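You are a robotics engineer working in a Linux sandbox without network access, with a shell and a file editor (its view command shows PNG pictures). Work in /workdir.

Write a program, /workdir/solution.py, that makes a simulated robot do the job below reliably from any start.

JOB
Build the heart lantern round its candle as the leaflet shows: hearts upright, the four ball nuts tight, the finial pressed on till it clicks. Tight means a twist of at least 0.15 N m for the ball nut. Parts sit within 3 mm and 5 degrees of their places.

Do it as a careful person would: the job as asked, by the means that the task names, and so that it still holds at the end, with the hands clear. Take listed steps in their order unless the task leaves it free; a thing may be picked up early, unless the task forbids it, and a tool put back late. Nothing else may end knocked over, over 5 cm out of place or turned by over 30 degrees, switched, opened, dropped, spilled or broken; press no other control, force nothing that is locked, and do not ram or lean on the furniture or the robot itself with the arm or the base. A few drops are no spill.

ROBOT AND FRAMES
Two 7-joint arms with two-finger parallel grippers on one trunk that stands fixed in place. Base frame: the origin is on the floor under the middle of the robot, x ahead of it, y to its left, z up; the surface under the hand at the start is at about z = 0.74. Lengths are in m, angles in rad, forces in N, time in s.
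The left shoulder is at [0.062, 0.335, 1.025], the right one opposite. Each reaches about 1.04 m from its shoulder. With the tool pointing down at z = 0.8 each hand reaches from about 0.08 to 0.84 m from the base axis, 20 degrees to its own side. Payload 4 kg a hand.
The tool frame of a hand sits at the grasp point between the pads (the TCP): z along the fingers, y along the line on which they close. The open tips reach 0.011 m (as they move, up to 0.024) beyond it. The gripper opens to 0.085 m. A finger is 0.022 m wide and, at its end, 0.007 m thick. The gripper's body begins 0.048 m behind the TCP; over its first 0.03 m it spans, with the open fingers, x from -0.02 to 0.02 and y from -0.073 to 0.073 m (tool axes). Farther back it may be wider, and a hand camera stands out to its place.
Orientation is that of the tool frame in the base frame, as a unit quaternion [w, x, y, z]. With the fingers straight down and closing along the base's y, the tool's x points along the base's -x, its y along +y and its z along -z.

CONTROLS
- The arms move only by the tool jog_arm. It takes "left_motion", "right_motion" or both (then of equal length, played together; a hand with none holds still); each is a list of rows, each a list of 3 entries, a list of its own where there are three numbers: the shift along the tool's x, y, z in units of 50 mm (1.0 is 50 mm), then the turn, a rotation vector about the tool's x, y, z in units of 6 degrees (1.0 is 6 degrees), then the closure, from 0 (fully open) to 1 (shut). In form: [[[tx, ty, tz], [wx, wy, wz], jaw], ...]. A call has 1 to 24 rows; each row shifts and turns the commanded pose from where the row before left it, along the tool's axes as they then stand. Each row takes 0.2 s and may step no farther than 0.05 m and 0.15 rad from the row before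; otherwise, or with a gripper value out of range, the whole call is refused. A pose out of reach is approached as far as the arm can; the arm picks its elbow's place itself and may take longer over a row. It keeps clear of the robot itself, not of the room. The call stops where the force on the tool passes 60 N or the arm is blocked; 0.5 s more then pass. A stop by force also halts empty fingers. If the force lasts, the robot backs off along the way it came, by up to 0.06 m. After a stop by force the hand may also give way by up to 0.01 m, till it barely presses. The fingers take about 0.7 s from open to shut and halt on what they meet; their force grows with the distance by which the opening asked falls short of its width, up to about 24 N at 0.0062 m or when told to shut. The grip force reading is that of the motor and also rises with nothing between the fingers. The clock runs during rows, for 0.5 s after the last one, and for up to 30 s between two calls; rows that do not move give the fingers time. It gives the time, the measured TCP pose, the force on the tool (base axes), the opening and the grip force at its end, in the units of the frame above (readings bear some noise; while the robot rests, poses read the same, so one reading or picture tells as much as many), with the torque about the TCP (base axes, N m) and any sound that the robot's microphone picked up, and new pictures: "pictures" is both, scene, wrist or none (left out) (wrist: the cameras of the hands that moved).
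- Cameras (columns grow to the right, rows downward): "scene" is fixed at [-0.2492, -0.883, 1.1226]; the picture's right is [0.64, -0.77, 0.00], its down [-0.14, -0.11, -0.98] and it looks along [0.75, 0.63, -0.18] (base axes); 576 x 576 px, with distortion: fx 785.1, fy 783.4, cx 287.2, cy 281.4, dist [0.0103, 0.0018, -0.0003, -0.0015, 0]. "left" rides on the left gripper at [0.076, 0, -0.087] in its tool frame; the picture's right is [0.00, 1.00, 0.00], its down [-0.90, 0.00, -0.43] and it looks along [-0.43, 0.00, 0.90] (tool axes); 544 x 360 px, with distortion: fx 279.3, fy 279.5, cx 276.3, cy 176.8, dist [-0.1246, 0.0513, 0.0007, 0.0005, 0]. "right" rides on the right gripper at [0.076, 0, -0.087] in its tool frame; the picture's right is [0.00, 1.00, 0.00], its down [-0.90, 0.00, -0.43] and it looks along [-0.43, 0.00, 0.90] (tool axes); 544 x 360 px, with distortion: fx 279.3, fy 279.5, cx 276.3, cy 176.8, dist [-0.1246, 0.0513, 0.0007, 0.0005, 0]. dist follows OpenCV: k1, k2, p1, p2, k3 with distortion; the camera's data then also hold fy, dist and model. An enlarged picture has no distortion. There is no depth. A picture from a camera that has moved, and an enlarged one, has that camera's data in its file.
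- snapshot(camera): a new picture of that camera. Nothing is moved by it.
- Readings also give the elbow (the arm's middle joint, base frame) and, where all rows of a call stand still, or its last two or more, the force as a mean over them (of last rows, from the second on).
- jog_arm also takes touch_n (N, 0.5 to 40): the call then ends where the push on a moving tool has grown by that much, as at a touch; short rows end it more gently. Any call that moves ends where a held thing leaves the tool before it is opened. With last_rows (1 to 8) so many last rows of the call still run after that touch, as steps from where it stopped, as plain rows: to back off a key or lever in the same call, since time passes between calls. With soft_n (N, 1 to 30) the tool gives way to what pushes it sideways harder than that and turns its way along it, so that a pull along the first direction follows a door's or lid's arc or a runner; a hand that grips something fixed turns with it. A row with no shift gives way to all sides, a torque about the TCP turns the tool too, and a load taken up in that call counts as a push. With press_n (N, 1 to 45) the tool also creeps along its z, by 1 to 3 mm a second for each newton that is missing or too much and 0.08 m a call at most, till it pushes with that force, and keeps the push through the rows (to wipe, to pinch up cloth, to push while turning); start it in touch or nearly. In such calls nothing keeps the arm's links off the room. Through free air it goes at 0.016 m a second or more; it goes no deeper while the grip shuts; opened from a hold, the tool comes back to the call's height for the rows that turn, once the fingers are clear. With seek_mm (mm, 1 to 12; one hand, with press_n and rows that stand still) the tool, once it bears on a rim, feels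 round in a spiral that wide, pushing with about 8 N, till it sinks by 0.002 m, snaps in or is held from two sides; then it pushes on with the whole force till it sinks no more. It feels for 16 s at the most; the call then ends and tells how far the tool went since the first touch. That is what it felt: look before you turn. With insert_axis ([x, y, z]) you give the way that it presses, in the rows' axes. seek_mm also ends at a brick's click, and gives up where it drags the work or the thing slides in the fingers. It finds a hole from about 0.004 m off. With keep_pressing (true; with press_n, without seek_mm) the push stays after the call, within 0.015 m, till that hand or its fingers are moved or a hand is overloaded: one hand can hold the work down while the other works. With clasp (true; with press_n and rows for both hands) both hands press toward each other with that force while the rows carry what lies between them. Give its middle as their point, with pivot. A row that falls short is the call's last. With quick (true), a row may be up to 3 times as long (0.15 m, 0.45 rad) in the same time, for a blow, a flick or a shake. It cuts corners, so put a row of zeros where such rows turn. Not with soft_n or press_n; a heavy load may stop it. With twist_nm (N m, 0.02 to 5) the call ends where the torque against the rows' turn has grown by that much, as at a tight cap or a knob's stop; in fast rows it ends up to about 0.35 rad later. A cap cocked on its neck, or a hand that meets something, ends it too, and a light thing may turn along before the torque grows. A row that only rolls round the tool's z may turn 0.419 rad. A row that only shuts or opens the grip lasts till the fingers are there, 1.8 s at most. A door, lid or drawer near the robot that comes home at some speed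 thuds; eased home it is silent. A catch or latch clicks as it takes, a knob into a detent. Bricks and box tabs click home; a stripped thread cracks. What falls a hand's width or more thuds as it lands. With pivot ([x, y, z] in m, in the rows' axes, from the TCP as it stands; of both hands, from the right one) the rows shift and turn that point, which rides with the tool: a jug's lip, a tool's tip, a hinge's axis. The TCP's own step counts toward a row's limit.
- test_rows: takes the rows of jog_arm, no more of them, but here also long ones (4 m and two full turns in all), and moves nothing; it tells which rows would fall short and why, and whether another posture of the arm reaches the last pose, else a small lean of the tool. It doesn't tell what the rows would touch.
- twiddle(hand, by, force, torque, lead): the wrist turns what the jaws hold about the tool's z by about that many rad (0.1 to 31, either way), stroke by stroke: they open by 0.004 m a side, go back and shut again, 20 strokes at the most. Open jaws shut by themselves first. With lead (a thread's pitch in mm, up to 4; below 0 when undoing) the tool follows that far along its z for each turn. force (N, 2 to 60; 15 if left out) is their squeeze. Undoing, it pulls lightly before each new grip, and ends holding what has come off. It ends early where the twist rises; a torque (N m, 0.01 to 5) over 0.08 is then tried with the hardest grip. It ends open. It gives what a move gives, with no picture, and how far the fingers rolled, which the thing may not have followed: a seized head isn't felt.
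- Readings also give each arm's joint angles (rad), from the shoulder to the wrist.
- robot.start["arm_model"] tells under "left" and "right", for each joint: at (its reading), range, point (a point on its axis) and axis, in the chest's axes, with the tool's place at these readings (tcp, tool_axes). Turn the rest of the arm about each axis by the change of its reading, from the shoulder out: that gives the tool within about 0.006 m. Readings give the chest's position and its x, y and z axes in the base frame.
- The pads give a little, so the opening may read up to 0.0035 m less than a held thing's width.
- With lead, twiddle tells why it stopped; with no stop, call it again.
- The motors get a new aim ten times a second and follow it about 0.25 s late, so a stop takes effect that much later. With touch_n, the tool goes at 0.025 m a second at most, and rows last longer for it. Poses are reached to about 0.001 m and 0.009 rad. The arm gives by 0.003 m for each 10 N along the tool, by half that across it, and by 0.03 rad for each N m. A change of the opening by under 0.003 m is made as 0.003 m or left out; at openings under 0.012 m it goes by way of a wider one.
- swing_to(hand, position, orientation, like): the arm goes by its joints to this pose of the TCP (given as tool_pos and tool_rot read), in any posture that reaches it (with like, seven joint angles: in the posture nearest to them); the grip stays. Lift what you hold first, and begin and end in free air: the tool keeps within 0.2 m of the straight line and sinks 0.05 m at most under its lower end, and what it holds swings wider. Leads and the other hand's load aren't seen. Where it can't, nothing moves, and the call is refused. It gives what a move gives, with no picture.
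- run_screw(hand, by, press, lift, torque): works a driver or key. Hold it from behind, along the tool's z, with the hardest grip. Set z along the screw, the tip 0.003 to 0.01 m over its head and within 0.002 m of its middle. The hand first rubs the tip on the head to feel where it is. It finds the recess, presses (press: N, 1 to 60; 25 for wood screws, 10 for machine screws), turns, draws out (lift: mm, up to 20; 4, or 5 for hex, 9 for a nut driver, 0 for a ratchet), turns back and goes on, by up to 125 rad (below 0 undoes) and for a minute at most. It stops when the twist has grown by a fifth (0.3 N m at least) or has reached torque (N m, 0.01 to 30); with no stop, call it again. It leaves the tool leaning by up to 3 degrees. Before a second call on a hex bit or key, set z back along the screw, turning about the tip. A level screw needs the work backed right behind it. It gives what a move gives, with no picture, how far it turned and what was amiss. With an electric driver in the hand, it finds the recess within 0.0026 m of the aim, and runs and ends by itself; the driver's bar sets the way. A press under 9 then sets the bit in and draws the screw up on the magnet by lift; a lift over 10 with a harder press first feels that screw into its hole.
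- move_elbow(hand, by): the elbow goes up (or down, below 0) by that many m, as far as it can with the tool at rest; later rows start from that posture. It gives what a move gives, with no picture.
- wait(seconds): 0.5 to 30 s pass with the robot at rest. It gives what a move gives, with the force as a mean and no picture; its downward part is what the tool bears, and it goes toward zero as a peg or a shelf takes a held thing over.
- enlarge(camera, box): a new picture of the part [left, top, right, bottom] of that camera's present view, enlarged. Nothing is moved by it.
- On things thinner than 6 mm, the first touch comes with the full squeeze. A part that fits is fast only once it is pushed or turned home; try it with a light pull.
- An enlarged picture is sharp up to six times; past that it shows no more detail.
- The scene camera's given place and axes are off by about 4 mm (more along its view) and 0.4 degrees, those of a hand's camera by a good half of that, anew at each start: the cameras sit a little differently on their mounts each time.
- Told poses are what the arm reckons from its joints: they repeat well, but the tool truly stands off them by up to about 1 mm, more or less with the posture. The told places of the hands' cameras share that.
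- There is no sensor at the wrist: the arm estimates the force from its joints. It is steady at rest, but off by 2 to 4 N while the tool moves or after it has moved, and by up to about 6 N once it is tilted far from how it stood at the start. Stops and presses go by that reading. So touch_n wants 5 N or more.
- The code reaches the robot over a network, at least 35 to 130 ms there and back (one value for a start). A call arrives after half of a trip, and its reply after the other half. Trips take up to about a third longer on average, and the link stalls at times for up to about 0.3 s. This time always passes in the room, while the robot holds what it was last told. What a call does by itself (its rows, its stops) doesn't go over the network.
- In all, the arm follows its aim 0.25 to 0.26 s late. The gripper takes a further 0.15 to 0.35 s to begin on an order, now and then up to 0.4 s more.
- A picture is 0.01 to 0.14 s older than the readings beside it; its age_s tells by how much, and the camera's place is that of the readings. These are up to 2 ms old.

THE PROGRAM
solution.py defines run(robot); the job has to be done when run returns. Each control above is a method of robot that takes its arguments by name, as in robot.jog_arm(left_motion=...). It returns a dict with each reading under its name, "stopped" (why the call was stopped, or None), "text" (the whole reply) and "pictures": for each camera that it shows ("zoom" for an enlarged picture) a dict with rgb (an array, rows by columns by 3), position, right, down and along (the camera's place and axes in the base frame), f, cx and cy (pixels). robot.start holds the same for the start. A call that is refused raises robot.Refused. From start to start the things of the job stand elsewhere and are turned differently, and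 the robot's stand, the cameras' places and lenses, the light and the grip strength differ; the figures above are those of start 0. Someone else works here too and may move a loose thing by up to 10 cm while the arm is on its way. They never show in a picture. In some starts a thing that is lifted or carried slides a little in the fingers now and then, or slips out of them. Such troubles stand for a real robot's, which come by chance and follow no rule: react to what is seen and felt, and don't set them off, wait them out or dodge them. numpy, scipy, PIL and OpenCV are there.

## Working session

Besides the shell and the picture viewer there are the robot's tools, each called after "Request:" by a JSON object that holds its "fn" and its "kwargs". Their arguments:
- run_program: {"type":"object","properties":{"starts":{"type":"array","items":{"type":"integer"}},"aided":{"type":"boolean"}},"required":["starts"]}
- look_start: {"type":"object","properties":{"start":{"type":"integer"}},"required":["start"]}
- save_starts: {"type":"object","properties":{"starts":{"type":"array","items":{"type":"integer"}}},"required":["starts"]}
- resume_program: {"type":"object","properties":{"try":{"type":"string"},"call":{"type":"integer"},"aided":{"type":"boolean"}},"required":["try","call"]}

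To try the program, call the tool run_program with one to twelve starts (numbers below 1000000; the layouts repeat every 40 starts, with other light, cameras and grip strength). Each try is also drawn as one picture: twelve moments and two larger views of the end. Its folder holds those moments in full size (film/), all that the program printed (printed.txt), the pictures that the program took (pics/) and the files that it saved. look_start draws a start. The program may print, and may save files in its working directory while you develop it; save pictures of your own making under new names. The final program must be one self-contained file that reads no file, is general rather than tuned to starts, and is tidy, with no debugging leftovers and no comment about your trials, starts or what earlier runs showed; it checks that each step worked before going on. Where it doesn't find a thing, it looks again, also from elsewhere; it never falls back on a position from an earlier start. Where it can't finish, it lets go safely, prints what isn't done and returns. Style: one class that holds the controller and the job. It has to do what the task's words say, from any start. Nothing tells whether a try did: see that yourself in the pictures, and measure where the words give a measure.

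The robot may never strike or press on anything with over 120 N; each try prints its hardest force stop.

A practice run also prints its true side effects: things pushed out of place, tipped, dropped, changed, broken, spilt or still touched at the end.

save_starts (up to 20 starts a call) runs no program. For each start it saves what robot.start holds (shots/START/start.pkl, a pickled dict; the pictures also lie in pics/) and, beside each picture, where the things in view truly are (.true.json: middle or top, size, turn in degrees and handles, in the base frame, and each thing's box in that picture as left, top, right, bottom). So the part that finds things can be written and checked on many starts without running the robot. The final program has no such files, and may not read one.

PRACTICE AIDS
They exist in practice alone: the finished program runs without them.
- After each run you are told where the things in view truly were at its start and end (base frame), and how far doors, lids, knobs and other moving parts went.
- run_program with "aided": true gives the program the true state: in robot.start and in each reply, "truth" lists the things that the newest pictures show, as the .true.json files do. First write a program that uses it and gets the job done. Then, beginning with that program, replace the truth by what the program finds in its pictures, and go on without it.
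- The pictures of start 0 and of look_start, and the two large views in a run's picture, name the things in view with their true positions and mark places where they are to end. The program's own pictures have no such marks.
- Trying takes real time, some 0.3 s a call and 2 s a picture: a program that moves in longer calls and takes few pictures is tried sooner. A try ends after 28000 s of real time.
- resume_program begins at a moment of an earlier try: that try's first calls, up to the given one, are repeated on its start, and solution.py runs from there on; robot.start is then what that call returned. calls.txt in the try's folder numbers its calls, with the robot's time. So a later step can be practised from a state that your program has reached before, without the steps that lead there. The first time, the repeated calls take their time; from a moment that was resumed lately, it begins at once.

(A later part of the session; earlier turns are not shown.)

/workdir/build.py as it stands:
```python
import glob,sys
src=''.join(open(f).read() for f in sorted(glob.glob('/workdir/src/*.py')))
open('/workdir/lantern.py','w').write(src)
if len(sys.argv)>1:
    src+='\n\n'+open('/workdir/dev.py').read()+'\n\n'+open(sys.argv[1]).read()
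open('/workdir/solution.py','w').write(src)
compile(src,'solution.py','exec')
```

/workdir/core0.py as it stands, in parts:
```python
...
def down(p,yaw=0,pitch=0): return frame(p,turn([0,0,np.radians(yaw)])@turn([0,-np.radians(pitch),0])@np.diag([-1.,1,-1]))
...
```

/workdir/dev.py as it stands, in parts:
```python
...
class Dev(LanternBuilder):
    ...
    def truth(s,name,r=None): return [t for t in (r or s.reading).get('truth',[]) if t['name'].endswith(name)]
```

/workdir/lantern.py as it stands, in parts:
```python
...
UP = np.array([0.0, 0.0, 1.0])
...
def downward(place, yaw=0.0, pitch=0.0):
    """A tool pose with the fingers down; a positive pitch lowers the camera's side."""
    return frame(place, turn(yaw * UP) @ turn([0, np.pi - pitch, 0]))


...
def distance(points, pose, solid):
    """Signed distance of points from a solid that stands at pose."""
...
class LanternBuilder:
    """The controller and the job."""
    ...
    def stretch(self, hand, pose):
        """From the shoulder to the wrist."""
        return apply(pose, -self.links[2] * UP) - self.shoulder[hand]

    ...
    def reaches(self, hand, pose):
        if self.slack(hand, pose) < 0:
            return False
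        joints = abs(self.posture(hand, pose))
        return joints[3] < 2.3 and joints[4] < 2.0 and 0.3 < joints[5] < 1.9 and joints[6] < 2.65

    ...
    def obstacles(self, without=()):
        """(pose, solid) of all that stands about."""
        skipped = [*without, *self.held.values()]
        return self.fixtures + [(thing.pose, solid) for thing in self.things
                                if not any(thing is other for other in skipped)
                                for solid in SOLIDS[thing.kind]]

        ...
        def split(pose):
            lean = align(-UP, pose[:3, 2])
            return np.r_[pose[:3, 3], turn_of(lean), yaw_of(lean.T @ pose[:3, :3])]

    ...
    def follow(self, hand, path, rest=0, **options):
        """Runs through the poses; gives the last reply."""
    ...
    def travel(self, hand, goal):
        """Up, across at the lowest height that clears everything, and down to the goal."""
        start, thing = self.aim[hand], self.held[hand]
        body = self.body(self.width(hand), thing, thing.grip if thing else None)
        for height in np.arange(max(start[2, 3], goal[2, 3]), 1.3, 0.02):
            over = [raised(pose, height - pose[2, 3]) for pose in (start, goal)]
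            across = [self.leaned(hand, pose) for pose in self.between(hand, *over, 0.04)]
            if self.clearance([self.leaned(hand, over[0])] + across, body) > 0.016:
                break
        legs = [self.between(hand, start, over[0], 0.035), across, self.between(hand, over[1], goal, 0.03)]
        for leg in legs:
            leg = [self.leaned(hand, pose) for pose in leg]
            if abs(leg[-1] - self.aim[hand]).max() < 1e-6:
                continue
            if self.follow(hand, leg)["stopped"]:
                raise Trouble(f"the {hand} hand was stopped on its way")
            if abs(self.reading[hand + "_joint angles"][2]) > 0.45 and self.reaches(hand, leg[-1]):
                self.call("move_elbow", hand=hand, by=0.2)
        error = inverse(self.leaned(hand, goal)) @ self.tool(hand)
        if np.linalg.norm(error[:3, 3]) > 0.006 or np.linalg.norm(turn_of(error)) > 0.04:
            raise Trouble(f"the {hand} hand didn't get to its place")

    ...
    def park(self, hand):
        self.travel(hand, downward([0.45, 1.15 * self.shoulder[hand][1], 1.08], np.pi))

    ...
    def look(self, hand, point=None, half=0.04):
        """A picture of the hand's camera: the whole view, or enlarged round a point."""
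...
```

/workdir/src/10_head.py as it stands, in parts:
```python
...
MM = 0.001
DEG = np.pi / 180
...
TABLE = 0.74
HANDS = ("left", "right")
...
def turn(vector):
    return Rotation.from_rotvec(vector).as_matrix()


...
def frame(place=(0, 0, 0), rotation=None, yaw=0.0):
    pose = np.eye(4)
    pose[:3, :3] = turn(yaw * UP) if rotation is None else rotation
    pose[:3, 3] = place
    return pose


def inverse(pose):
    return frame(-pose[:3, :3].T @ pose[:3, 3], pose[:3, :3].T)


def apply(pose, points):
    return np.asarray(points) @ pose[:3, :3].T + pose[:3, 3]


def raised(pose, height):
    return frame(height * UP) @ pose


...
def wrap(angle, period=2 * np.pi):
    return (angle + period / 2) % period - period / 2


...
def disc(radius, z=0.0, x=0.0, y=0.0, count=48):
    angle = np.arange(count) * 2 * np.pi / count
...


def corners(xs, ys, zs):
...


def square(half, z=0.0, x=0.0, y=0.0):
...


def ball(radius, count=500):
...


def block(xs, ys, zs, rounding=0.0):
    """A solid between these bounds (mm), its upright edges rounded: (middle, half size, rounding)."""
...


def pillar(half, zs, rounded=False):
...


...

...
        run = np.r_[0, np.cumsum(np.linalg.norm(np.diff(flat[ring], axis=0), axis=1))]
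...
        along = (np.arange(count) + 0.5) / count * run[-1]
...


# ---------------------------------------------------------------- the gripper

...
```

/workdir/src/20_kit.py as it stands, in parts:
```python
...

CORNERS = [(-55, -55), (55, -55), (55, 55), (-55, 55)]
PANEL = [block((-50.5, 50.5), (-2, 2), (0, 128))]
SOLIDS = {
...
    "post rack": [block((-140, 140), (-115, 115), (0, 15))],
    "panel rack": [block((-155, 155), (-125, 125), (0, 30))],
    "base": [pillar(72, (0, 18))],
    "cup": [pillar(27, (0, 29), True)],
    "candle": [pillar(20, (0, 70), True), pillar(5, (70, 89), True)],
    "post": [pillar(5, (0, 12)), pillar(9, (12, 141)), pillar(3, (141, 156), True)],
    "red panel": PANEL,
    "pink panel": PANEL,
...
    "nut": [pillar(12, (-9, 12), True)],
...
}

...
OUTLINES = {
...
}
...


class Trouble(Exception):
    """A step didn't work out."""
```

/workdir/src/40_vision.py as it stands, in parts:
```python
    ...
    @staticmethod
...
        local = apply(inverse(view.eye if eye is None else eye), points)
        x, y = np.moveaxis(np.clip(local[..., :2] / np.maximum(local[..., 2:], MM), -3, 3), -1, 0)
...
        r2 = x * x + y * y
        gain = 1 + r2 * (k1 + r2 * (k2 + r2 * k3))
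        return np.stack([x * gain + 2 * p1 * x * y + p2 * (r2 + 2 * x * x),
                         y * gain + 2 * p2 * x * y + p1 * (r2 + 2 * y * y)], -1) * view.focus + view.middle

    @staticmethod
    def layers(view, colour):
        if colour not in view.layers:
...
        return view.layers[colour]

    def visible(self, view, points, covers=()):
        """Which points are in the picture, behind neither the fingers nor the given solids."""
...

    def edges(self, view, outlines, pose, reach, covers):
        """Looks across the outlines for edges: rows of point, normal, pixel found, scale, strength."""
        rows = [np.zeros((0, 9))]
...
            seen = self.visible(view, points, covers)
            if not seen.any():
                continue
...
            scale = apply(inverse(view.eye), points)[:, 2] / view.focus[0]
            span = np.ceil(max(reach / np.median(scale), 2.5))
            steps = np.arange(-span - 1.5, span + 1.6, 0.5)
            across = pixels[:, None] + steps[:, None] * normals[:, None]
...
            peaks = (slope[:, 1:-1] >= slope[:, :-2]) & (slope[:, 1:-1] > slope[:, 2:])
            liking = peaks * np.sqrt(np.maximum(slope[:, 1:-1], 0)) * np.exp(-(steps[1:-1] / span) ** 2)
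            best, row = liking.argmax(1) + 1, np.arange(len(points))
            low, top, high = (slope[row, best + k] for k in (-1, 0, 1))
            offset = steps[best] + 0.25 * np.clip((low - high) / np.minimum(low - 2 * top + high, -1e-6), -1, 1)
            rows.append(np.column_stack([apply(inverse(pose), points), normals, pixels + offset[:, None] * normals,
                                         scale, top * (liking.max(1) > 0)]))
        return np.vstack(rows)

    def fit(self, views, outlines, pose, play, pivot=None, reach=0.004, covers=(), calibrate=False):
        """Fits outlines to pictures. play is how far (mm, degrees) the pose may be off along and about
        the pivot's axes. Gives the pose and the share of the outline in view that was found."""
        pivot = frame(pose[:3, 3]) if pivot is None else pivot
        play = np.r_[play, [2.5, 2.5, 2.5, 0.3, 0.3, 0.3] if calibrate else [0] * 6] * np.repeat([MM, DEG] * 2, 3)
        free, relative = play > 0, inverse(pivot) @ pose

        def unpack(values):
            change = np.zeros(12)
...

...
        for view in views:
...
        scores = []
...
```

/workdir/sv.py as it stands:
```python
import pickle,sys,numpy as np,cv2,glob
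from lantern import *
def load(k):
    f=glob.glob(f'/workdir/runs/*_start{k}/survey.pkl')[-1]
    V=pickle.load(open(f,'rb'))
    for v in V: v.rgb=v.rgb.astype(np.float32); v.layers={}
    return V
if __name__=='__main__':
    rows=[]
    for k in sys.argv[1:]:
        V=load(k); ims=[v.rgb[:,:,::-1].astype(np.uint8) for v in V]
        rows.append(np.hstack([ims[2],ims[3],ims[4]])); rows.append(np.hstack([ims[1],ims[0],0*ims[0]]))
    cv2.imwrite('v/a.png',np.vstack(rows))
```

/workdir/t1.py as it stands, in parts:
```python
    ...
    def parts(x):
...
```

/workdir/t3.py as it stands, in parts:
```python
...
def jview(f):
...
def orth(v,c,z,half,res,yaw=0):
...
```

View /workdir/v/a.png

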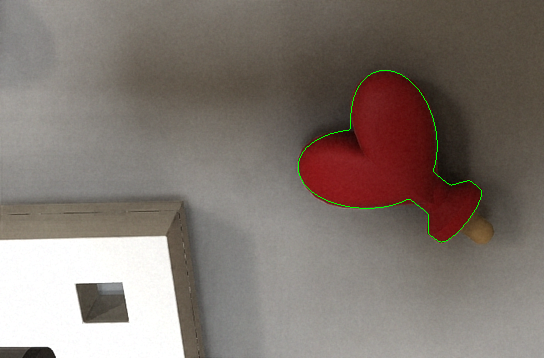

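```bash
cd /workdir && python3 - <<'EOF'
import re
s=open('src/20_kit.py').read()
s=s[:s.index('CORNERS =')]+'''CORNERS = [(-55, -55), (55, -55), (55, 55), (-55, 55)]
PANEL = [block((-50.5, 50.5), (-2, 2), (0, 128))]
SOLIDS = {
    "leaflet": [block((30 * k, 30 * k + 90), (-215, 215), (0, 70 * k + 70)) for k in range(5)],
    "post rack": [block((-140, 140), (-115, 115), (0, 15))],
    "panel rack": [block((-155, 155), (-125, 125), (0, 30))],
    "base": [pillar(72, (0, 18))],
    "cup": [pillar(27, (0, 29), True)],
    "candle": [pillar(20, (0, 70), True), pillar(5, (70, 89), True)],
    "post": [pillar(5, (0, 12)), pillar(9, (12, 141)), pillar(3, (141, 156), True)],
    "red panel": PANEL,
    "pink panel": PANEL,
    "roof": [pillar(72, (0, 8)), pillar(34, (8, 14)), pillar(20, (14, 34))],
    "nut": [pillar(12, (-9, 12), True)],
    "finial": [block((-18, 18), (-6, 6), (-20, 8)), pillar(8, (-30, -20), True),
               pillar(3, (-39, -30), True)],
}

# Outlines to be found in pictures: (clouds of points whose convex hulls make up the shape, colour,
# +1 where the inside has more of that colour, -1 where it has less, 0 where either may be).
LOBES = [(ball(1) * [9.5, 6, 15.2]) @ turn([0, side * 38 * DEG, 0]).T + np.array([side * 5.6, 0, -5.7]) * MM
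         for side in (-1, 1)]
COLLAR = np.vstack([disc(8, -30), disc(8, -27), disc(4, -24)])
OUTLINES = {
    "leaflet": [([corners((0, 60), (-210, 210), (0,))], "white", 1)],
    "post rack": [([corners((-140, 140), (-115, 115), (15,))], "warm", 1)],
    "panel rack": [([corners((-155, 155), (-125, 125), (30,))], "warm", 1)],
    "base": [([square(72, 18)], "white", 1), ([disc(27.6, 18)], "white", -1)]
    + [([square(5.3, 18, x, y)], "white", -1) for x, y in CORNERS],
    "roof": [([square(72, 8)], "white", 1)] + [([disc(3.6, 8, x, y)], "white", -1) for x, y in CORNERS],
    "cup": [([disc(27, 29)], "any", 0), ([disc(21, 29)], "any", 0)],
    "candle": [([disc(20, 70)], "white", 1)],
    "nut": [([ball(12)], "red", 1)],
    "finial": [(LOBES + [COLLAR, np.vstack([disc(4, -24), disc(4, -14)])], "red", 1)],
}
COLOURS = {"white": [(0, 0.3, 0.7)], "warm": [(1, 0, -1)], "red": [(1, -1.6, 0.6)], "any": np.eye(3)}


class Trouble(Exception):
    """A step didn't work out."""
'''
open('src/20_kit.py','w').write(s)

s=open('src/40_vision.py').read()
s=s.replace('''            view.layers[colour] = cv2.GaussianBlur(view.rgb @ np.float32(COLOURS[colour]), (0, 0), 0.9)
''','''            view.layers[colour] = [cv2.GaussianBlur(view.rgb @ np.float32(mix), (0, 0), 0.9)
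                                   for mix in COLOURS[colour]]
''').replace('def layer(','def layers(')
a=s.index('    def trace('); b=s.index('    def fit(')
s=s[:a]+'''    def edges(self, view, outlines, pose, reach, covers):
        """Looks across the outlines for edges: rows of point, normal, pixel found, scale, strength."""
        rows = [np.zeros((0, 9))]
        for clouds, colour, sense in outlines:
            clouds = [apply(pose, cloud) for cloud in clouds]
            flats = [self.project(view, cloud, bent=False) for cloud in clouds]
            points, tangents = trace(clouds, flats, 5)
            seen = self.visible(view, points, covers)
            if not seen.any():
                continue
            points, pixels = points[seen], self.project(view, points[seen])
            along = self.project(view, points + tangents[seen]) - pixels
            along /= np.maximum(np.linalg.norm(along, axis=1), 1e-9)[:, None]
            normals = along[:, ::-1] * [1, -1]
            scale = apply(inverse(view.eye), points)[:, 2] / view.focus[0]
            span = np.ceil(max(reach / np.median(scale), 2.5))
            steps = np.arange(-span - 1.5, span + 1.6, 0.5)
            across = pixels[:, None] + steps[:, None] * normals[:, None]
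            profile = np.array([
                sum(map_coordinates(layer, (across + k * along[:, None]).T[::-1], order=1, mode="nearest").T
                    for k in (-1.5, 0, 1.5)) / 3 for layer in self.layers(view, colour)])
            slope, steps = profile[..., :-4] - profile[..., 4:], steps[2:-2]
            slope = (slope * sense if sense else abs(slope)).max(0)
            peaks = (slope[:, 1:-1] >= slope[:, :-2]) & (slope[:, 1:-1] > slope[:, 2:])
            liking = peaks * np.sqrt(np.maximum(slope[:, 1:-1], 0)) * np.exp(-(steps[1:-1] / span) ** 2)
            best, row = liking.argmax(1) + 1, np.arange(len(points))
            low, top, high = (slope[row, best + k] for k in (-1, 0, 1))
            offset = steps[best] + 0.25 * np.clip((low - high) / np.minimum(low - 2 * top + high, -1e-6), -1, 1)
            rows.append(np.column_stack([apply(inverse(pose), points), normals, pixels + offset[:, None] * normals,
                                         scale, top * (liking.max(1) > 0)]))
        return np.vstack(rows)

'''+s[b:]
s=s.replace("def project(view, points, eye=None):","def project(view, points, eye=None, bent=True):").replace("k1, k2, p1, p2, k3 = view.bend","k1, k2, p1, p2, k3 = view.bend * bent")
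s+='''
    def search(self, views, outlines, stance, yaws, low, high, covers=(), cell=0.002):
        """Tries outlines, posed as in stance and turned by each yaw, all over a level area.
        Gives the places, how well each matches, and the best yaw for each."""
        outlines = [([apply(stance, cloud) for cloud in clouds], *rest) for clouds, *rest in outlines]
        traces = [trace(clouds, [cloud[:, :2] / cell for cloud in clouds], 1) for clouds, _, _ in outlines]
        size = int(max(np.hypot(*points[:, :2].T).max() for points, _ in traces) / cell) + 2
        xs, ys = (np.arange(a - size * cell, b + size * cell, cell) for a, b in zip(low, high))
        grid = np.stack(np.meshgrid(xs, ys, [traces[0][0][:, 2].mean()], indexing="ij"), -1)[:, :, 0]
        _, colour, sense = outlines[0]
        field, weight = 0, 0
        for view in views:
            pixels = np.float32(self.project(view, grid))
            seen = cv2.resize(np.float32(self.visible(view, grid[::3, ::3], covers)), grid.shape[1::-1])
            flats = [cv2.GaussianBlur(cv2.remap(layer, pixels, None, cv2.INTER_LINEAR,
                                                borderMode=cv2.BORDER_REPLICATE), (0, 0), 0.9)
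                     for layer in self.layers(view, colour)]
            slopes = np.array([np.gradient(flat, axis=0) + 1j * np.gradient(flat, axis=1) for flat in flats])
            slope = np.take_along_axis(slopes, abs(slopes).argmax(0)[None], 0)[0]
            field = field + seen * abs(slope) / (abs(slope) + 4) * np.exp(1j * np.angle(slope) * (1 if sense else 2))
            weight = weight + seen
        field = field / np.maximum(weight, 1)
        scores = []
        for yaw in yaws:
            kernel = np.zeros((2 * size + 1,) * 2, complex)
            for (points, tangents), (_, _, sense) in zip(traces, outlines):
                place = (points[:, 0] + 1j * points[:, 1]) * np.exp(1j * yaw) / cell + size * (1 + 1j)
                inward = np.exp(1j * (np.arctan2(tangents[:, 1], tangents[:, 0]) + yaw + np.pi / 2))
                np.add.at(kernel, (np.rint(place.real).astype(int), np.rint(place.imag).astype(int)),
                          inward * sense if sense else inward ** 2)
            kernel /= sum(len(points) for points, _ in traces)
            scores.append(sum(cv2.matchTemplate(np.float32(part(field)), np.float32(part(kernel)), cv2.TM_CCORR)
                              for part in (np.real, np.imag)))
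        return grid[size:-size, size:-size, :2], np.max(scores, 0), np.array(yaws)[np.argmax(scores, 0)]
'''
open('src/40_vision.py','w').write(s)

s=open('src/10_head.py').read()
s=s.replace('''# ---------------------------------------------------------------- the gripper''','''def trace(clouds, flats, spacing):
    """Points and short tangents along the joint outline of convex clouds; flats are their images."""
    rings = [cv2.convexHull(np.float32(flat), returnPoints=False)[:, 0] for flat in flats]
    rings = [np.r_[ring, ring[0]] for ring in rings]
    points, tangents = [], []
    for cloud, flat, ring in zip(clouds, flats, rings):
        run = np.r_[0, np.cumsum(np.linalg.norm(np.diff(flat[ring], axis=0), axis=1))]
        count = int(np.clip(run[-1] / spacing, 12, 600))
        along = (np.arange(count) + 0.5) / count * run[-1]
        here, ahead, behind = (
            np.column_stack([np.interp((along + offset) % run[-1], run, values)
                             for values in np.hstack([cloud, flat])[ring].T]) for offset in (0, 0.3, -0.3))
        free = np.ones(count, bool)
        for other, hull in zip(flats, rings):
            if other is not flat:
                side, way = np.diff(other[hull], axis=0), here[:, None, 3:] - other[hull[:-1]]
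                free &= (side[:, 0] * way[..., 1] < side[:, 1] * way[..., 0]).any(1)
        points.append(here[free, :3])
        tangents.append((ahead - behind)[free, :3])
    return np.vstack(points), np.vstack(tangents)


# ---------------------------------------------------------------- the gripper''')
open('src/10_head.py','w').write(s)
EOF
python3 build.py; cat > t5.py <<'EOF'
import sv,time,sys
from lantern import *
from t2 import truth
s=LanternBuilder.__new__(LanternBuilder); s.mount={h:np.eye(4) for h in HANDS}
LY=frame([0,0,0.0075],turn([93*DEG,0,0]))
spec={'leaflet':(0,np.arange(-20,21,2),None),'post rack':(0,np.arange(-20,21,2),None),'panel rack':(0,np.arange(-20,21,2),None),'roof':(.03,np.arange(-45,45,3),None),'base':(0,np.arange(-45,45,3),None),'cup':(.015,[0],None),'candle':(0,[0],None),'nut':(.009,[0],None),'finial':(0,np.arange(0,360,10),LY)}
from scipy.ndimage import maximum_filter
for k in sys.argv[1:]:
    V=sv.load(k); print('start',k)
    for kind,(z,yaws,st) in spec.items():
        t=time.time()
        P,S,Y=s.search(V,OUTLINES[kind],raised(np.eye(4) if st is None else st,TABLE+z),np.array(yaws)*DEG,(0.33,-0.5),(0.9,0.62))
        pk=np.argwhere((S==maximum_filter(S,13))); pk=pk[np.argsort(-S[tuple(pk.T)])][:7 if kind=='nut' else 3]
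        print(' ',kind,'%.1fs'%(time.time()-t),' | '.join('%.0f %.0f y%.0f s%.2f'%(*P[i,j]*1e3,Y[i,j]/DEG,S[i,j]) for i,j in pk))
    print('  T',[(t['name'].split()[-1],*[int(c*1e3) for c in t['centre']]) for t in {(t['name'],tuple(t['centre'])):t for v in V for t in v.truth or []}.values() if 'p' not in t['name'].split()[-1][0]])
EOF
python3 t5.py 0 9 13
```

```text
start 0
  leaflet 0.7s 446 162 y0 s0.40 | 446 200 y0 s0.40 | 446 248 y0 s0.39
  post rack 0.5s 658 300 y-14 s0.68 | 636 -314 y4 s0.42 | 612 310 y-14 s0.39
  panel rack 0.5s 654 -296 y4 s0.53 | 678 -296 y4 s0.45 | 594 -300 y2 s0.38
  roof 0.4s 588 -302 y3 s0.89 | 642 -298 y3 s0.39 | 530 -304 y0 s0.39
  base 0.4s 652 -18 y3 s0.82 | 588 -316 y3 s0.38 | 588 -302 y3 s0.38
  cup 0.3s 664 298 y0 s0.67 | 654 -396 y0 s0.31 | 586 -302 y0 s0.31
  candle 0.2s 732 108 y0 s0.84 | 588 -300 y0 s0.53 | 734 -244 y0 s0.40
  nut 0.2s 654 164 y0 s0.86 | 532 2 y0 s0.85 | 562 96 y0 s0.70 | 672 406 y0 s0.67 | 802 402 y0 s0.53 | 764 -374 y0 s0.45 | 830 -300 y0 s0.45
  finial 0.4s 558 94 y320 s0.80 | 826 -292 y200 s0.49 | 536 2 y90 s0.44
  T [('base', 653, -19, 749), ('cup', 663, 296, 769), ('candle', 733, 108, 784), ('roof', 590, -301, 787), ('nut', 668, 399, 766), ('nut', 533, 2, 751), ('nut', 654, 163, 751), ('nut', 800, 398, 751), ('finial', 569, 105, 747)]
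start 9
  leaflet 0.5s 352 -274 y0 s0.44 | 352 -254 y0 s0.44 | 352 -322 y0 s0.43
  post rack 0.5s 548 196 y0 s0.69 | 494 196 y0 s0.35 | 548 -434 y0 s0.34
  panel rack 0.5s 570 -418 y0 s0.55 | 494 -416 y0 s0.33 | 530 -416 y0 s0.32
  roof 0.4s 506 -416 y0 s0.84 | 446 -416 y0 s0.39 | 614 -416 y0 s0.34
  base 0.4s 554 -118 y15 s0.77 | 502 -422 y-3 s0.48 | 578 -112 y15 s0.27
  cup 0.2s 552 198 y0 s0.62 | 426 26 y0 s0.41 | 504 -424 y0 s0.30
  candle 0.2s 432 30 y0 s0.74 | 508 -414 y0 s0.50 | 464 -364 y0 s0.46
  nut 0.2s 728 118 y0 s0.84 | 580 344 y0 s0.84 | 388 176 y0 s0.82 | 528 24 y0 s0.72 | 646 -468 y0 s0.54 | 674 56 y0 s0.54 | 646 -410 y0 s0.53
  finial 0.4s 522 22 y290 s0.79 | 710 -398 y210 s0.44 | 734 120 y120 s0.44
  T [('base', 551, -117, 749), ('cup', 550, 200, 769), ('candle', 429, 33, 784), ('roof', 502, -419, 787), ('nut', 727, 120, 751), ('nut', 579, 346, 751), ('nut', 671, 59, 751), ('nut', 386, 179, 751)]
start 13
  leaflet 0.5s 446 90 y0 s0.41 | 446 134 y0 s0.41 | 446 170 y0 s0.41
  post rack 0.5s 644 250 y0 s0.64 | 624 -376 y6 s0.41 | 678 250 y0 s0.41
  panel rack 0.5s 646 -382 y6 s0.53 | 596 -388 y6 s0.39 | 546 -394 y6 s0.36
  roof 0.4s 578 -390 y6 s0.88 | 632 -384 y6 s0.38 | 686 -378 y6 s0.37
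  base 0.5s 694 -96 y12 s0.80 | 578 -404 y6 s0.40 | 718 -92 y12 s0.30
  cup 0.3s 650 250 y0 s0.63 | 580 -388 y0 s0.37 | 572 -486 y0 s0.32
  candle 0.2s 652 330 y0 s0.69 | 578 -388 y0 s0.61 | 764 -500 y0 s0.40
  nut 0.2s 528 -120 y0 s0.86 | 682 406 y0 s0.85 | 810 164 y0 s0.75 | 660 92 y0 s0.71 | 710 230 y0 s0.53 | 796 -436 y0 s0.43 | 754 -500 y0 s0.42
  finial 0.4s 666 96 y110 s0.78 | 522 -120 y270 s0.43 | 760 -500 y90 s0.42
  T [('base', 695, -97, 749), ('cup', 650, 250, 769), ('candle', 650, 330, 799), ('roof', 579, -391, 787), ('nut', 707, 227, 766), ('nut', 681, 404, 751), ('nut', 528, -120, 751), ('nut', 807, 161, 751)]
```

```bash
cd /workdir && cat > t4.py <<'EOF'
from t3 import *
V=sv.load(9)
a=grid(orth(V[0],(0.57,-0.418),0.77,0.2,0.0005),40)
V=sv.load(9)
b=grid(orth(V[4],(0.75,-0.10),0.742,0.28,0.0007,-10*DEG),20/.7)
cv2.imwrite('v/a.png',np.hstack([a,b[:800]]))
EOF
python3 t4.py
```

```text
(no output)
```

View /workdir/v/a.png

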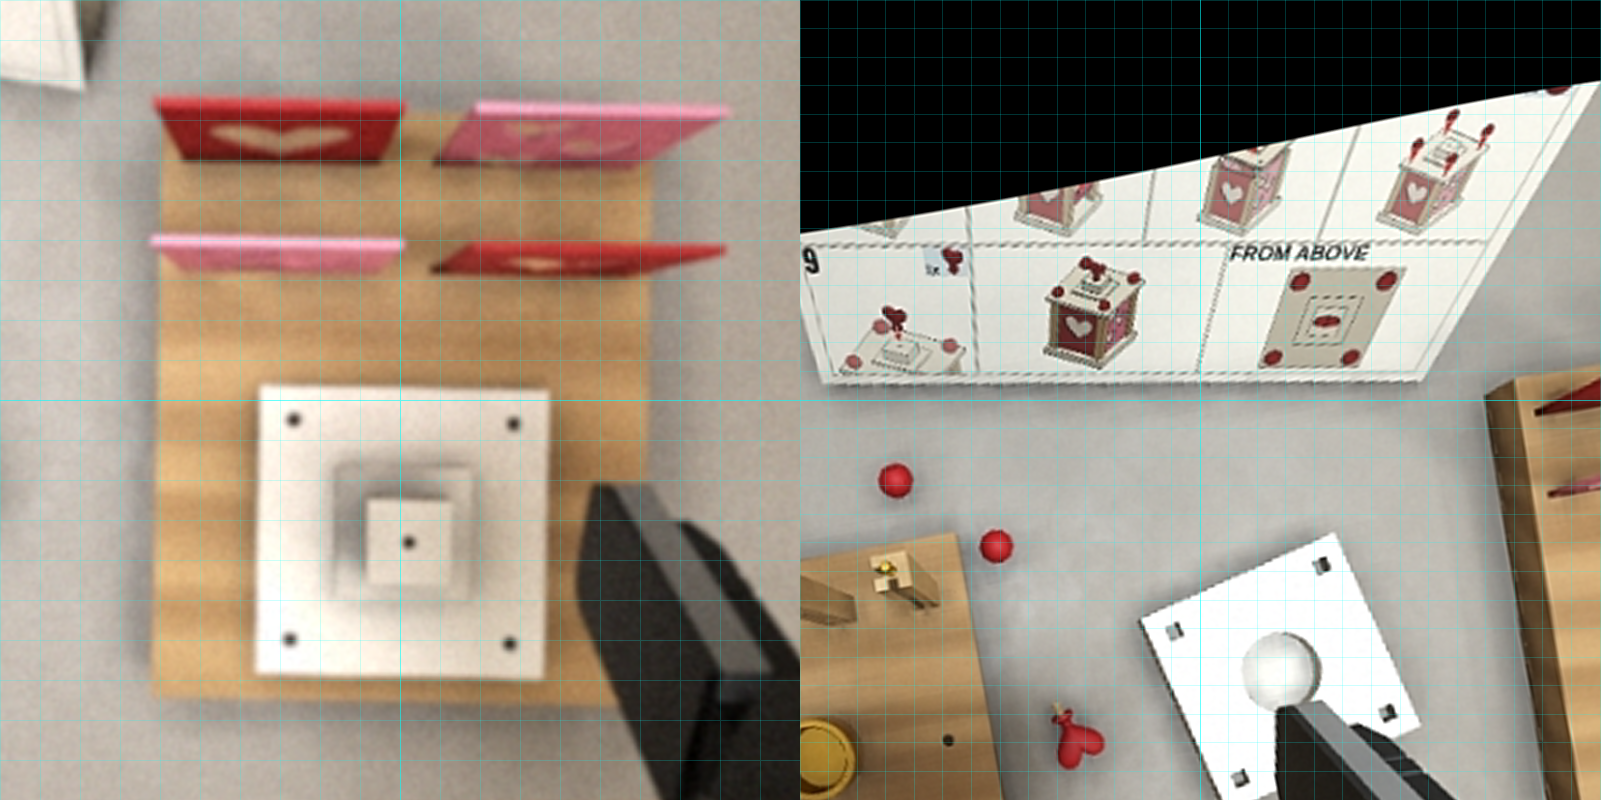

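```bash
cd /workdir && cat > t4.py <<'EOF'
from t3 import *
s=LanternBuilder.__new__(LanternBuilder); s.mount={h:np.eye(4) for h in HANDS}
import glob
def tr(k,name):
    out={}
    for f in glob.glob(f'shots/{k}/pics/*.true.json'):
        for t in json.load(open(f))['things']:
            if t['name'].endswith(name): out[tuple(t['centre'])]=t
    return list(out.values())
if __name__=='__main__':
  for k in (0,2,6,9,11,13,16,19):
    V=sv.load(k); line=f'{k}: '
    for name,z,vs in(('panel',.77,V[:1]),('post',.755,V[3:4])):
        T=tr(k,name); c=np.mean([t['centre'] for t in T],0); yaw=wrap(np.mean([wrap(t['yaw']*DEG,np.pi/2) for t in T]),np.pi/2)
        v=vs[0]; F=frame([c[0],c[1],z],yaw=yaw); L=s.layers(v,'warm')[0]
        def prof(pts): 
            u=s.project(v,apply(F,pts)); return map_coordinates(L,u.T[::-1],order=1).T.mean(0)
        g=np.arange(-.32,.2,.0005)
        px=np.gradient(prof(np.array([[[x,y,0] for x in g] for y in np.linspace(-.1,.1,21)])))
        py=np.gradient(prof(np.array([[[x,y,0] for y in g] for x in np.linspace(-.09,-.05,21)])))
        def pk(p,a,b,sg): m=(g>a)&(g<b); return g[m][np.argmax(p[m]*sg)]*1e3
        line+=f'{name} n{len(T)} yaw{yaw/DEG:.0f} x {pk(px,-.3,-.2,1):.0f} {pk(px,.03,.09,-1):.0f} y {pk(py,-.15,-.09,1):.0f} {pk(py,.09,.15,-1):.0f} '
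        line+=str([np.round(apply(inverse(F),t['centre'])[:2]*1e3).tolist() for t in (tr(k,'roof') if name=='panel' else tr(k,'cup'))])+' | '
    print(line)
EOF
python3 t4.py
```

```text
0: panel n4 yaw4 x -249 82 y -124 125 [[-160.0, 2.0]] | post n4 yaw-13 x -240 41 y -113 118 [[-95.0, -0.0]] | 
2: panel n4 yaw13 x -245 59 y -126 123 [[-159.0, 1.0]] | post n4 yaw-1 x -237 41 y -111 117 [[-95.0, -1.0]] | 
6: panel n4 yaw10 x -244 58 y -123 124 [[-159.0, 1.0]] | post n4 yaw0 x -240 41 y -115 116 [[-95.0, 0.0]] | 
9: panel n4 yaw-1 x -242 58 y -120 125 [[-160.0, 1.0]] | post n4 yaw0 x -236 41 y -115 112 [[-95.0, 0.0]] | 
11: panel n4 yaw7 x -244 88 y -125 125 [[-160.0, -1.0]] | post n4 yaw5 x -236 44 y -116 115 [[-95.0, 0.0]] | 
13: panel n4 yaw6 x -248 78 y -124 126 [[-159.0, -1.0]] | post n4 yaw0 x -239 41 y -114 118 [[-95.0, 0.0]] | 
16: panel n4 yaw5 x -248 88 y -124 127 [[-160.0, -0.0]] | post n4 yaw0 x -241 39 y -115 117 [[-95.0, 0.0]] | 
19: panel n4 yaw11 x -243 66 y -123 124 [[-160.0, 1.0]] | post n4 yaw-2 x -239 42 y -113 117 [[-96.0, -0.0]] | 
```

```bash
cd /workdir && cat > t4b.py <<'EOF'
from t3 import *
ims=[]
for n in ('014','017'):
    v=jview(f'runs/003_start0/pics/{n}_zoom.png'); print(v.eye[:3,3])
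    ims.append(grid(orth(v,(0.763,0.303),0.884,0.016,0.00005,-13*DEG),40))
cv2.imwrite('v/a.png',np.hstack(ims))
EOF
python3 t4b.py
```

```text
[0.6236 0.3039 1.0452]
[0.6738 0.3043 1.0463]
```

View /workdir/v/a.png

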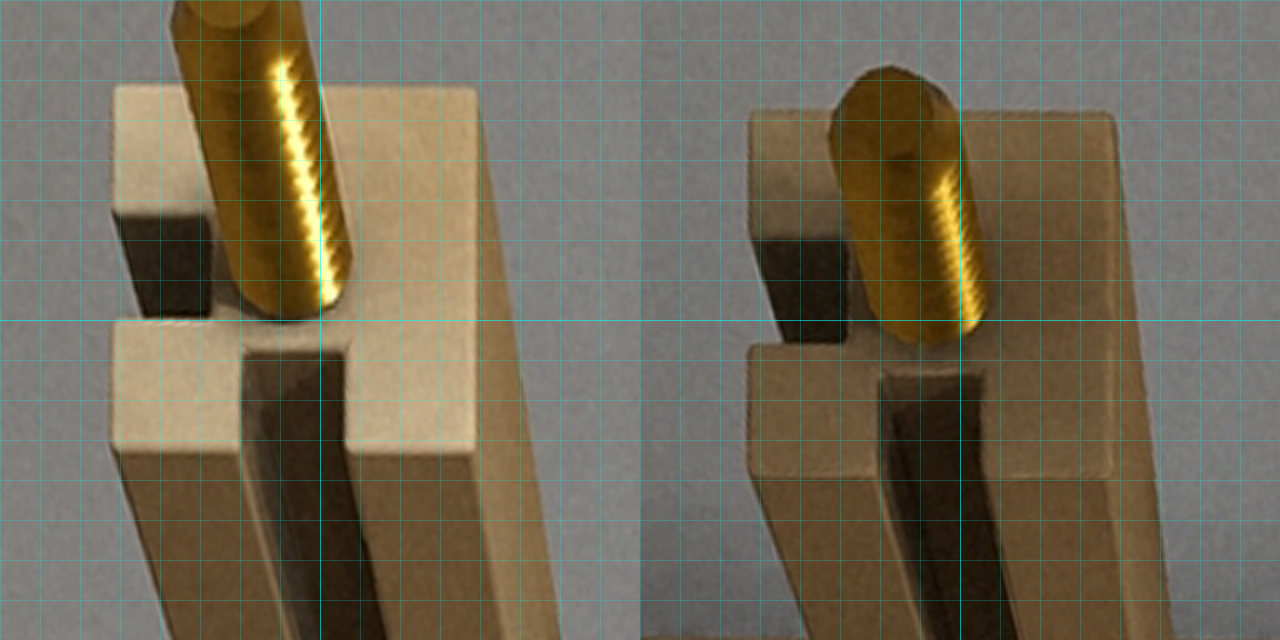

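```bash
cd /workdir
python3 - <<'EOF'
s=open('src/20_kit.py').read()
s=s.replace("block((-155, 155), (-125, 125), (0, 30))","block((-150, 150), (-125, 125), (0, 30))").replace("corners((-155, 155)","corners((-150, 150)")
s=s.replace('''OUTLINES = {
''','''POST_TOP = [corners(xs, ys, (141,)) for xs, ys in (((-9, 9), (-9, -2.6)), ((-9, -2.6), (-8.9, 9)),
                                                   ((-3, 4), (-3, 4)), ((2.6, 9), (2.6, 9)))]
PANEL_OUTLINE = [([corners((-50.5, 50.5), (-2, 2), (128,))], "any", 0),
                 ([corners((-50.5, 50.5), (-2, 2), (0, 128))], "any", 0)]
OUTLINES = {
    "table": [([corners((0, 3), (-300, 300), (0,))], "white", 1)],
''').replace('''    "nut": [([ball''','''    "post": [(POST_TOP, "any", 0), ([corners((-9, 9), (-9, 9), (12, 141))], "any", 0)],
    "red panel": PANEL_OUTLINE,
    "pink panel": PANEL_OUTLINE,
    "nut": [([ball''').replace("corners((0, 3), (-300","corners((0, 40), (-300")
s=s.replace('''COLOURS =''','''
# How things rest on a level surface, the yaws (degrees) to try, and the least match that counts.
STANCES = {"nut": frame([0, 0, 0.009]), "finial": frame([0, 0, 0.006], turn([93 * DEG, 0, 0]))}
YAWS = {"leaflet": range(-24, 25, 2), "post rack": range(-30, 31, 2), "panel rack": range(-30, 31, 2),
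        "base": range(-45, 45, 3), "roof": range(-45, 45, 3), "finial": range(0, 360, 10)}
MATCH = {"table": 0.15, "leaflet": 0.2, "post rack": 0.45, "panel rack": 0.45, "cup": 0.4, "post": 0.3,
         "red panel": 0.3, "pink panel": 0.3}
COLOURS =''')
open('src/20_kit.py','w').write(s)
s=open('src/30_motion.py').read()
s=s.replace('''            if abs(self.reading[hand + "_joint angles"][2]) > 0.45 and self.reaches(hand, leg[-1]):
''','''            aside = np.cross(self.stretch(hand, leg[-1]), UP)
            if abs((self.reading[hand + "_elbow"] - self.shoulder[hand]) @ aside) > 0.07 * np.linalg.norm(aside):
''')
open('src/30_motion.py','w').write(s)
EOF
cat > src/50_find.py <<'EOF'

    # ------------------------------------------------------------ finding things

    def all(self, *kinds):
        return [thing for thing in self.things if thing.kind in kinds]

    def one(self, kind):
        return self.all(kind)[0]

    def add(self, kind, pose):
        self.things.append(SimpleNamespace(kind=kind, pose=pose, grip=None, built=False))

    def surface(self, places):
        """The height of the rack or table under these places."""
        height = np.full(np.shape(places)[:-1], TABLE)
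        for rack in self.all("post rack", "panel rack"):
            half = SOLIDS[rack.kind][0][1]
            local = (np.asarray(places)[..., :2] - rack.pose[:2, 3]) @ rack.pose[:2, :2]
            height[(abs(local) < half[:2]).all(-1)] = TABLE + 2 * half[2]
        return height

    def find(self, kind, views, low, high, count=1, without=()):
        """The poses of up to so many things of a kind that rest in an area."""
        stance, yaws = STANCES.get(kind, frame()), np.array(YAWS.get(kind, [0])) * DEG
        others, rows = self.obstacles(without), []
        area = np.stack(np.meshgrid(*np.linspace(low, high, 60).T), -1)
        for level in np.unique(self.surface(area)):
            part = area[self.surface(area) == level]
            places, scores, best = self.search(views, OUTLINES[kind], raised(stance, level), yaws,
                                               part.min(0) - 0.015, part.max(0) + 0.015, others)
            good = (scores > MATCH.get(kind, 0.5)) & (self.surface(places) == level)
            rows.append(np.column_stack([places[good], np.full(good.sum(), level), best[good], scores[good]]))
        rows, poses = np.vstack(rows), []
        while len(poses) < count:
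            for pose, solid in others:
                rows = rows[distance(rows[:, :3] + 0.008 * UP, pose, solid) > 0.003]
            if not len(rows):
                break
            best = rows[rows[:, 4].argmax()]
            poses.append(frame(best[:3], yaw=best[3]) @ stance)
            others = [(poses[-1], solid) for solid in SOLIDS.get(kind, [])]
        return poses

    def overlook(self, hand, x, y):
        """A whole picture from high up, with the camera straight down."""
        self.travel(hand, downward([x, y, 1.11], np.pi, -25.5 * DEG))
        self.follow(hand, [self.aim[hand]])
        return self.look(hand)

    def sweep(self, attempt):
        """Pictures of the whole table, from other places with each attempt."""
        x, shift = ((0.56, 0), (0.48, -0.07), (0.62, -0.04))[attempt]
        views = []
        for hand, ys in (("right", (-0.36, -0.14)), ("left", (0.44, 0.25, 0.06))):
            self.park("left" if hand == "right" else "right")
            views += [self.overlook(hand, x, y + shift) for y in ys]
        return views

    def survey(self):
        """Finds the table's edge, the racks, the leaflet and all parts."""
        views = []
        for attempt in range(3):
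            views += self.sweep(attempt)
            missing = self.take_stock(views)
            if not missing:
                return
        raise Trouble(f"the {missing} wasn't found")

    def take_stock(self, views):
        """Lists the things in these pictures; gives the first kind that is missing."""
        self.things, self.fixtures = [], []
        edge = self.find("table", views, (0.2, -0.02), (0.55, 0.02))
        if not edge:
            return "table"
        self.front = edge[0][0, 3]
        for kind, low, high in (("panel rack", (self.front + 0.12, -0.6), (0.8, -0.15)),
                                ("post rack", (self.front + 0.12, 0.05), (0.8, 0.55)),
                                ("leaflet", (0.66, -0.35), (0.95, 0.35))):
            poses = self.find(kind, views, low, high)
            if not poses:
                return kind
            self.add(kind, poses[0])
        for y in (-0.087, -0.029, 0.029, 0.087):
            self.add("post", self.one("post rack").pose @ frame([0.1, y, 0.003], yaw=np.pi / 2))
        for x, y, colour in ((0.0675, -0.064, "red"), (0.0675, 0.064, "pink"),
                             (0.1225, 0.064, "red"), (0.1225, -0.064, "pink")):
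            self.add(colour + " panel", self.one("panel rack").pose @ frame([x, y, 0.003], yaw=-np.pi / 2))
        for kind, count in (("roof", 1), ("base", 1), ("cup", 1), ("candle", 1), ("finial", 1), ("nut", 4)):
            poses = self.find(kind, views, (self.front, -0.55), (0.9, 0.65), count)
            if len(poses) < count:
                return kind
            for pose in poses:
                self.add(kind, pose)
        wall = max(0.54, max(thing.pose[1, 3] for thing in self.things) + 0.06)
        self.fixtures = [(frame([self.front, 0, TABLE]), block((0, 900), (-900, 900), (-50, 0))),
                         (frame([0, wall, TABLE]), block((0, 1200), (0, 200), (0, 900)))]
        return None
EOF
python3 build.py; cat > t5.py <<'EOF'
import sv,time,sys
from lantern import *
from t4 import tr
s=LanternBuilder.__new__(LanternBuilder); s.mount={h:np.eye(4) for h in HANDS}; s.held={}
for k in sys.argv[1:]:
    V=sv.load(k); t=time.time(); m=s.take_stock(V); line=f'{k} missing {m} {time.time()-t:.0f}s front {s.front:.3f} leaflet {s.one("leaflet").pose[:2,3].round(3)} '
    for th in s.things:
        name={'post':'post','red panel':'red heart panel','pink panel':'pink heart panel'}.get(th.kind,th.kind)
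        T=tr(k,name)
        if T: line+=f'{th.kind[:4]} {min(np.linalg.norm(th.pose[:2,3]-t["centre"][:2]) for t in T)*1e3:.0f} '
    print(line)
EOF
python3 t5.py 0 2 6 9 11 13 16 19
```

```text
0 missing None 8s front 0.445 leaflet [ 0.863 -0.031] post 2 post 1 post 1 post 1 red  4 pink 5 red  5 pink 5 roof 2 base 1 cup 3 cand 1 nut 0 nut 4 nut 1 nut 2 
2 missing None 8s front 0.349 leaflet [ 0.775 -0.039] post 6 post 5 post 4 post 4 red  2 pink 2 red  2 pink 2 roof 3 base 4 cup 4 cand 4 nut 4 nut 4 nut 4 nut 5 
6 missing None 8s front 0.349 leaflet [0.785 0.039] post 1 post 1 post 1 post 1 red  2 pink 2 red  1 pink 1 roof 3 base 2 cup 1 cand 1 nut 1 nut 1 nut 1 nut 2 
9 missing None 8s front 0.351 leaflet [ 0.771 -0.049] post 4 post 4 post 4 post 4 red  3 pink 5 red  4 pink 3 roof 4 base 3 cup 2 cand 5 nut 3 nut 3 nut 2 nut 3 
11 missing None 7s front 0.449 leaflet [ 0.851 -0.097] post 4 post 4 post 5 post 6 red  1 pink 1 red  2 pink 2 roof 4 base 4 cup 4 cand 3 nut 4 nut 5 nut 4 nut 4 
13 missing None 8s front 0.447 leaflet [ 0.835 -0.083] post 1 post 1 post 1 post 1 red  3 pink 3 red  3 pink 3 roof 1 base 1 cup 2 cand 1 nut 3 nut 1 nut 2 nut 2 
16 missing None 7s front 0.445 leaflet [0.841 0.087] post 1 post 1 post 1 post 1 red  3 pink 5 red  6 pink 4 roof 1 base 1 cup 1 cand 1 nut 3 nut 2 nut 3 nut 5 
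19 missing None 7s front 0.399 leaflet [ 0.839 -0.075] post 3 post 3 post 4 post 4 red  3 pink 2 red  3 pink 4 roof 3 base 4 cup 3 cand 3 nut 2 nut 2 nut 1 nut 1 
```

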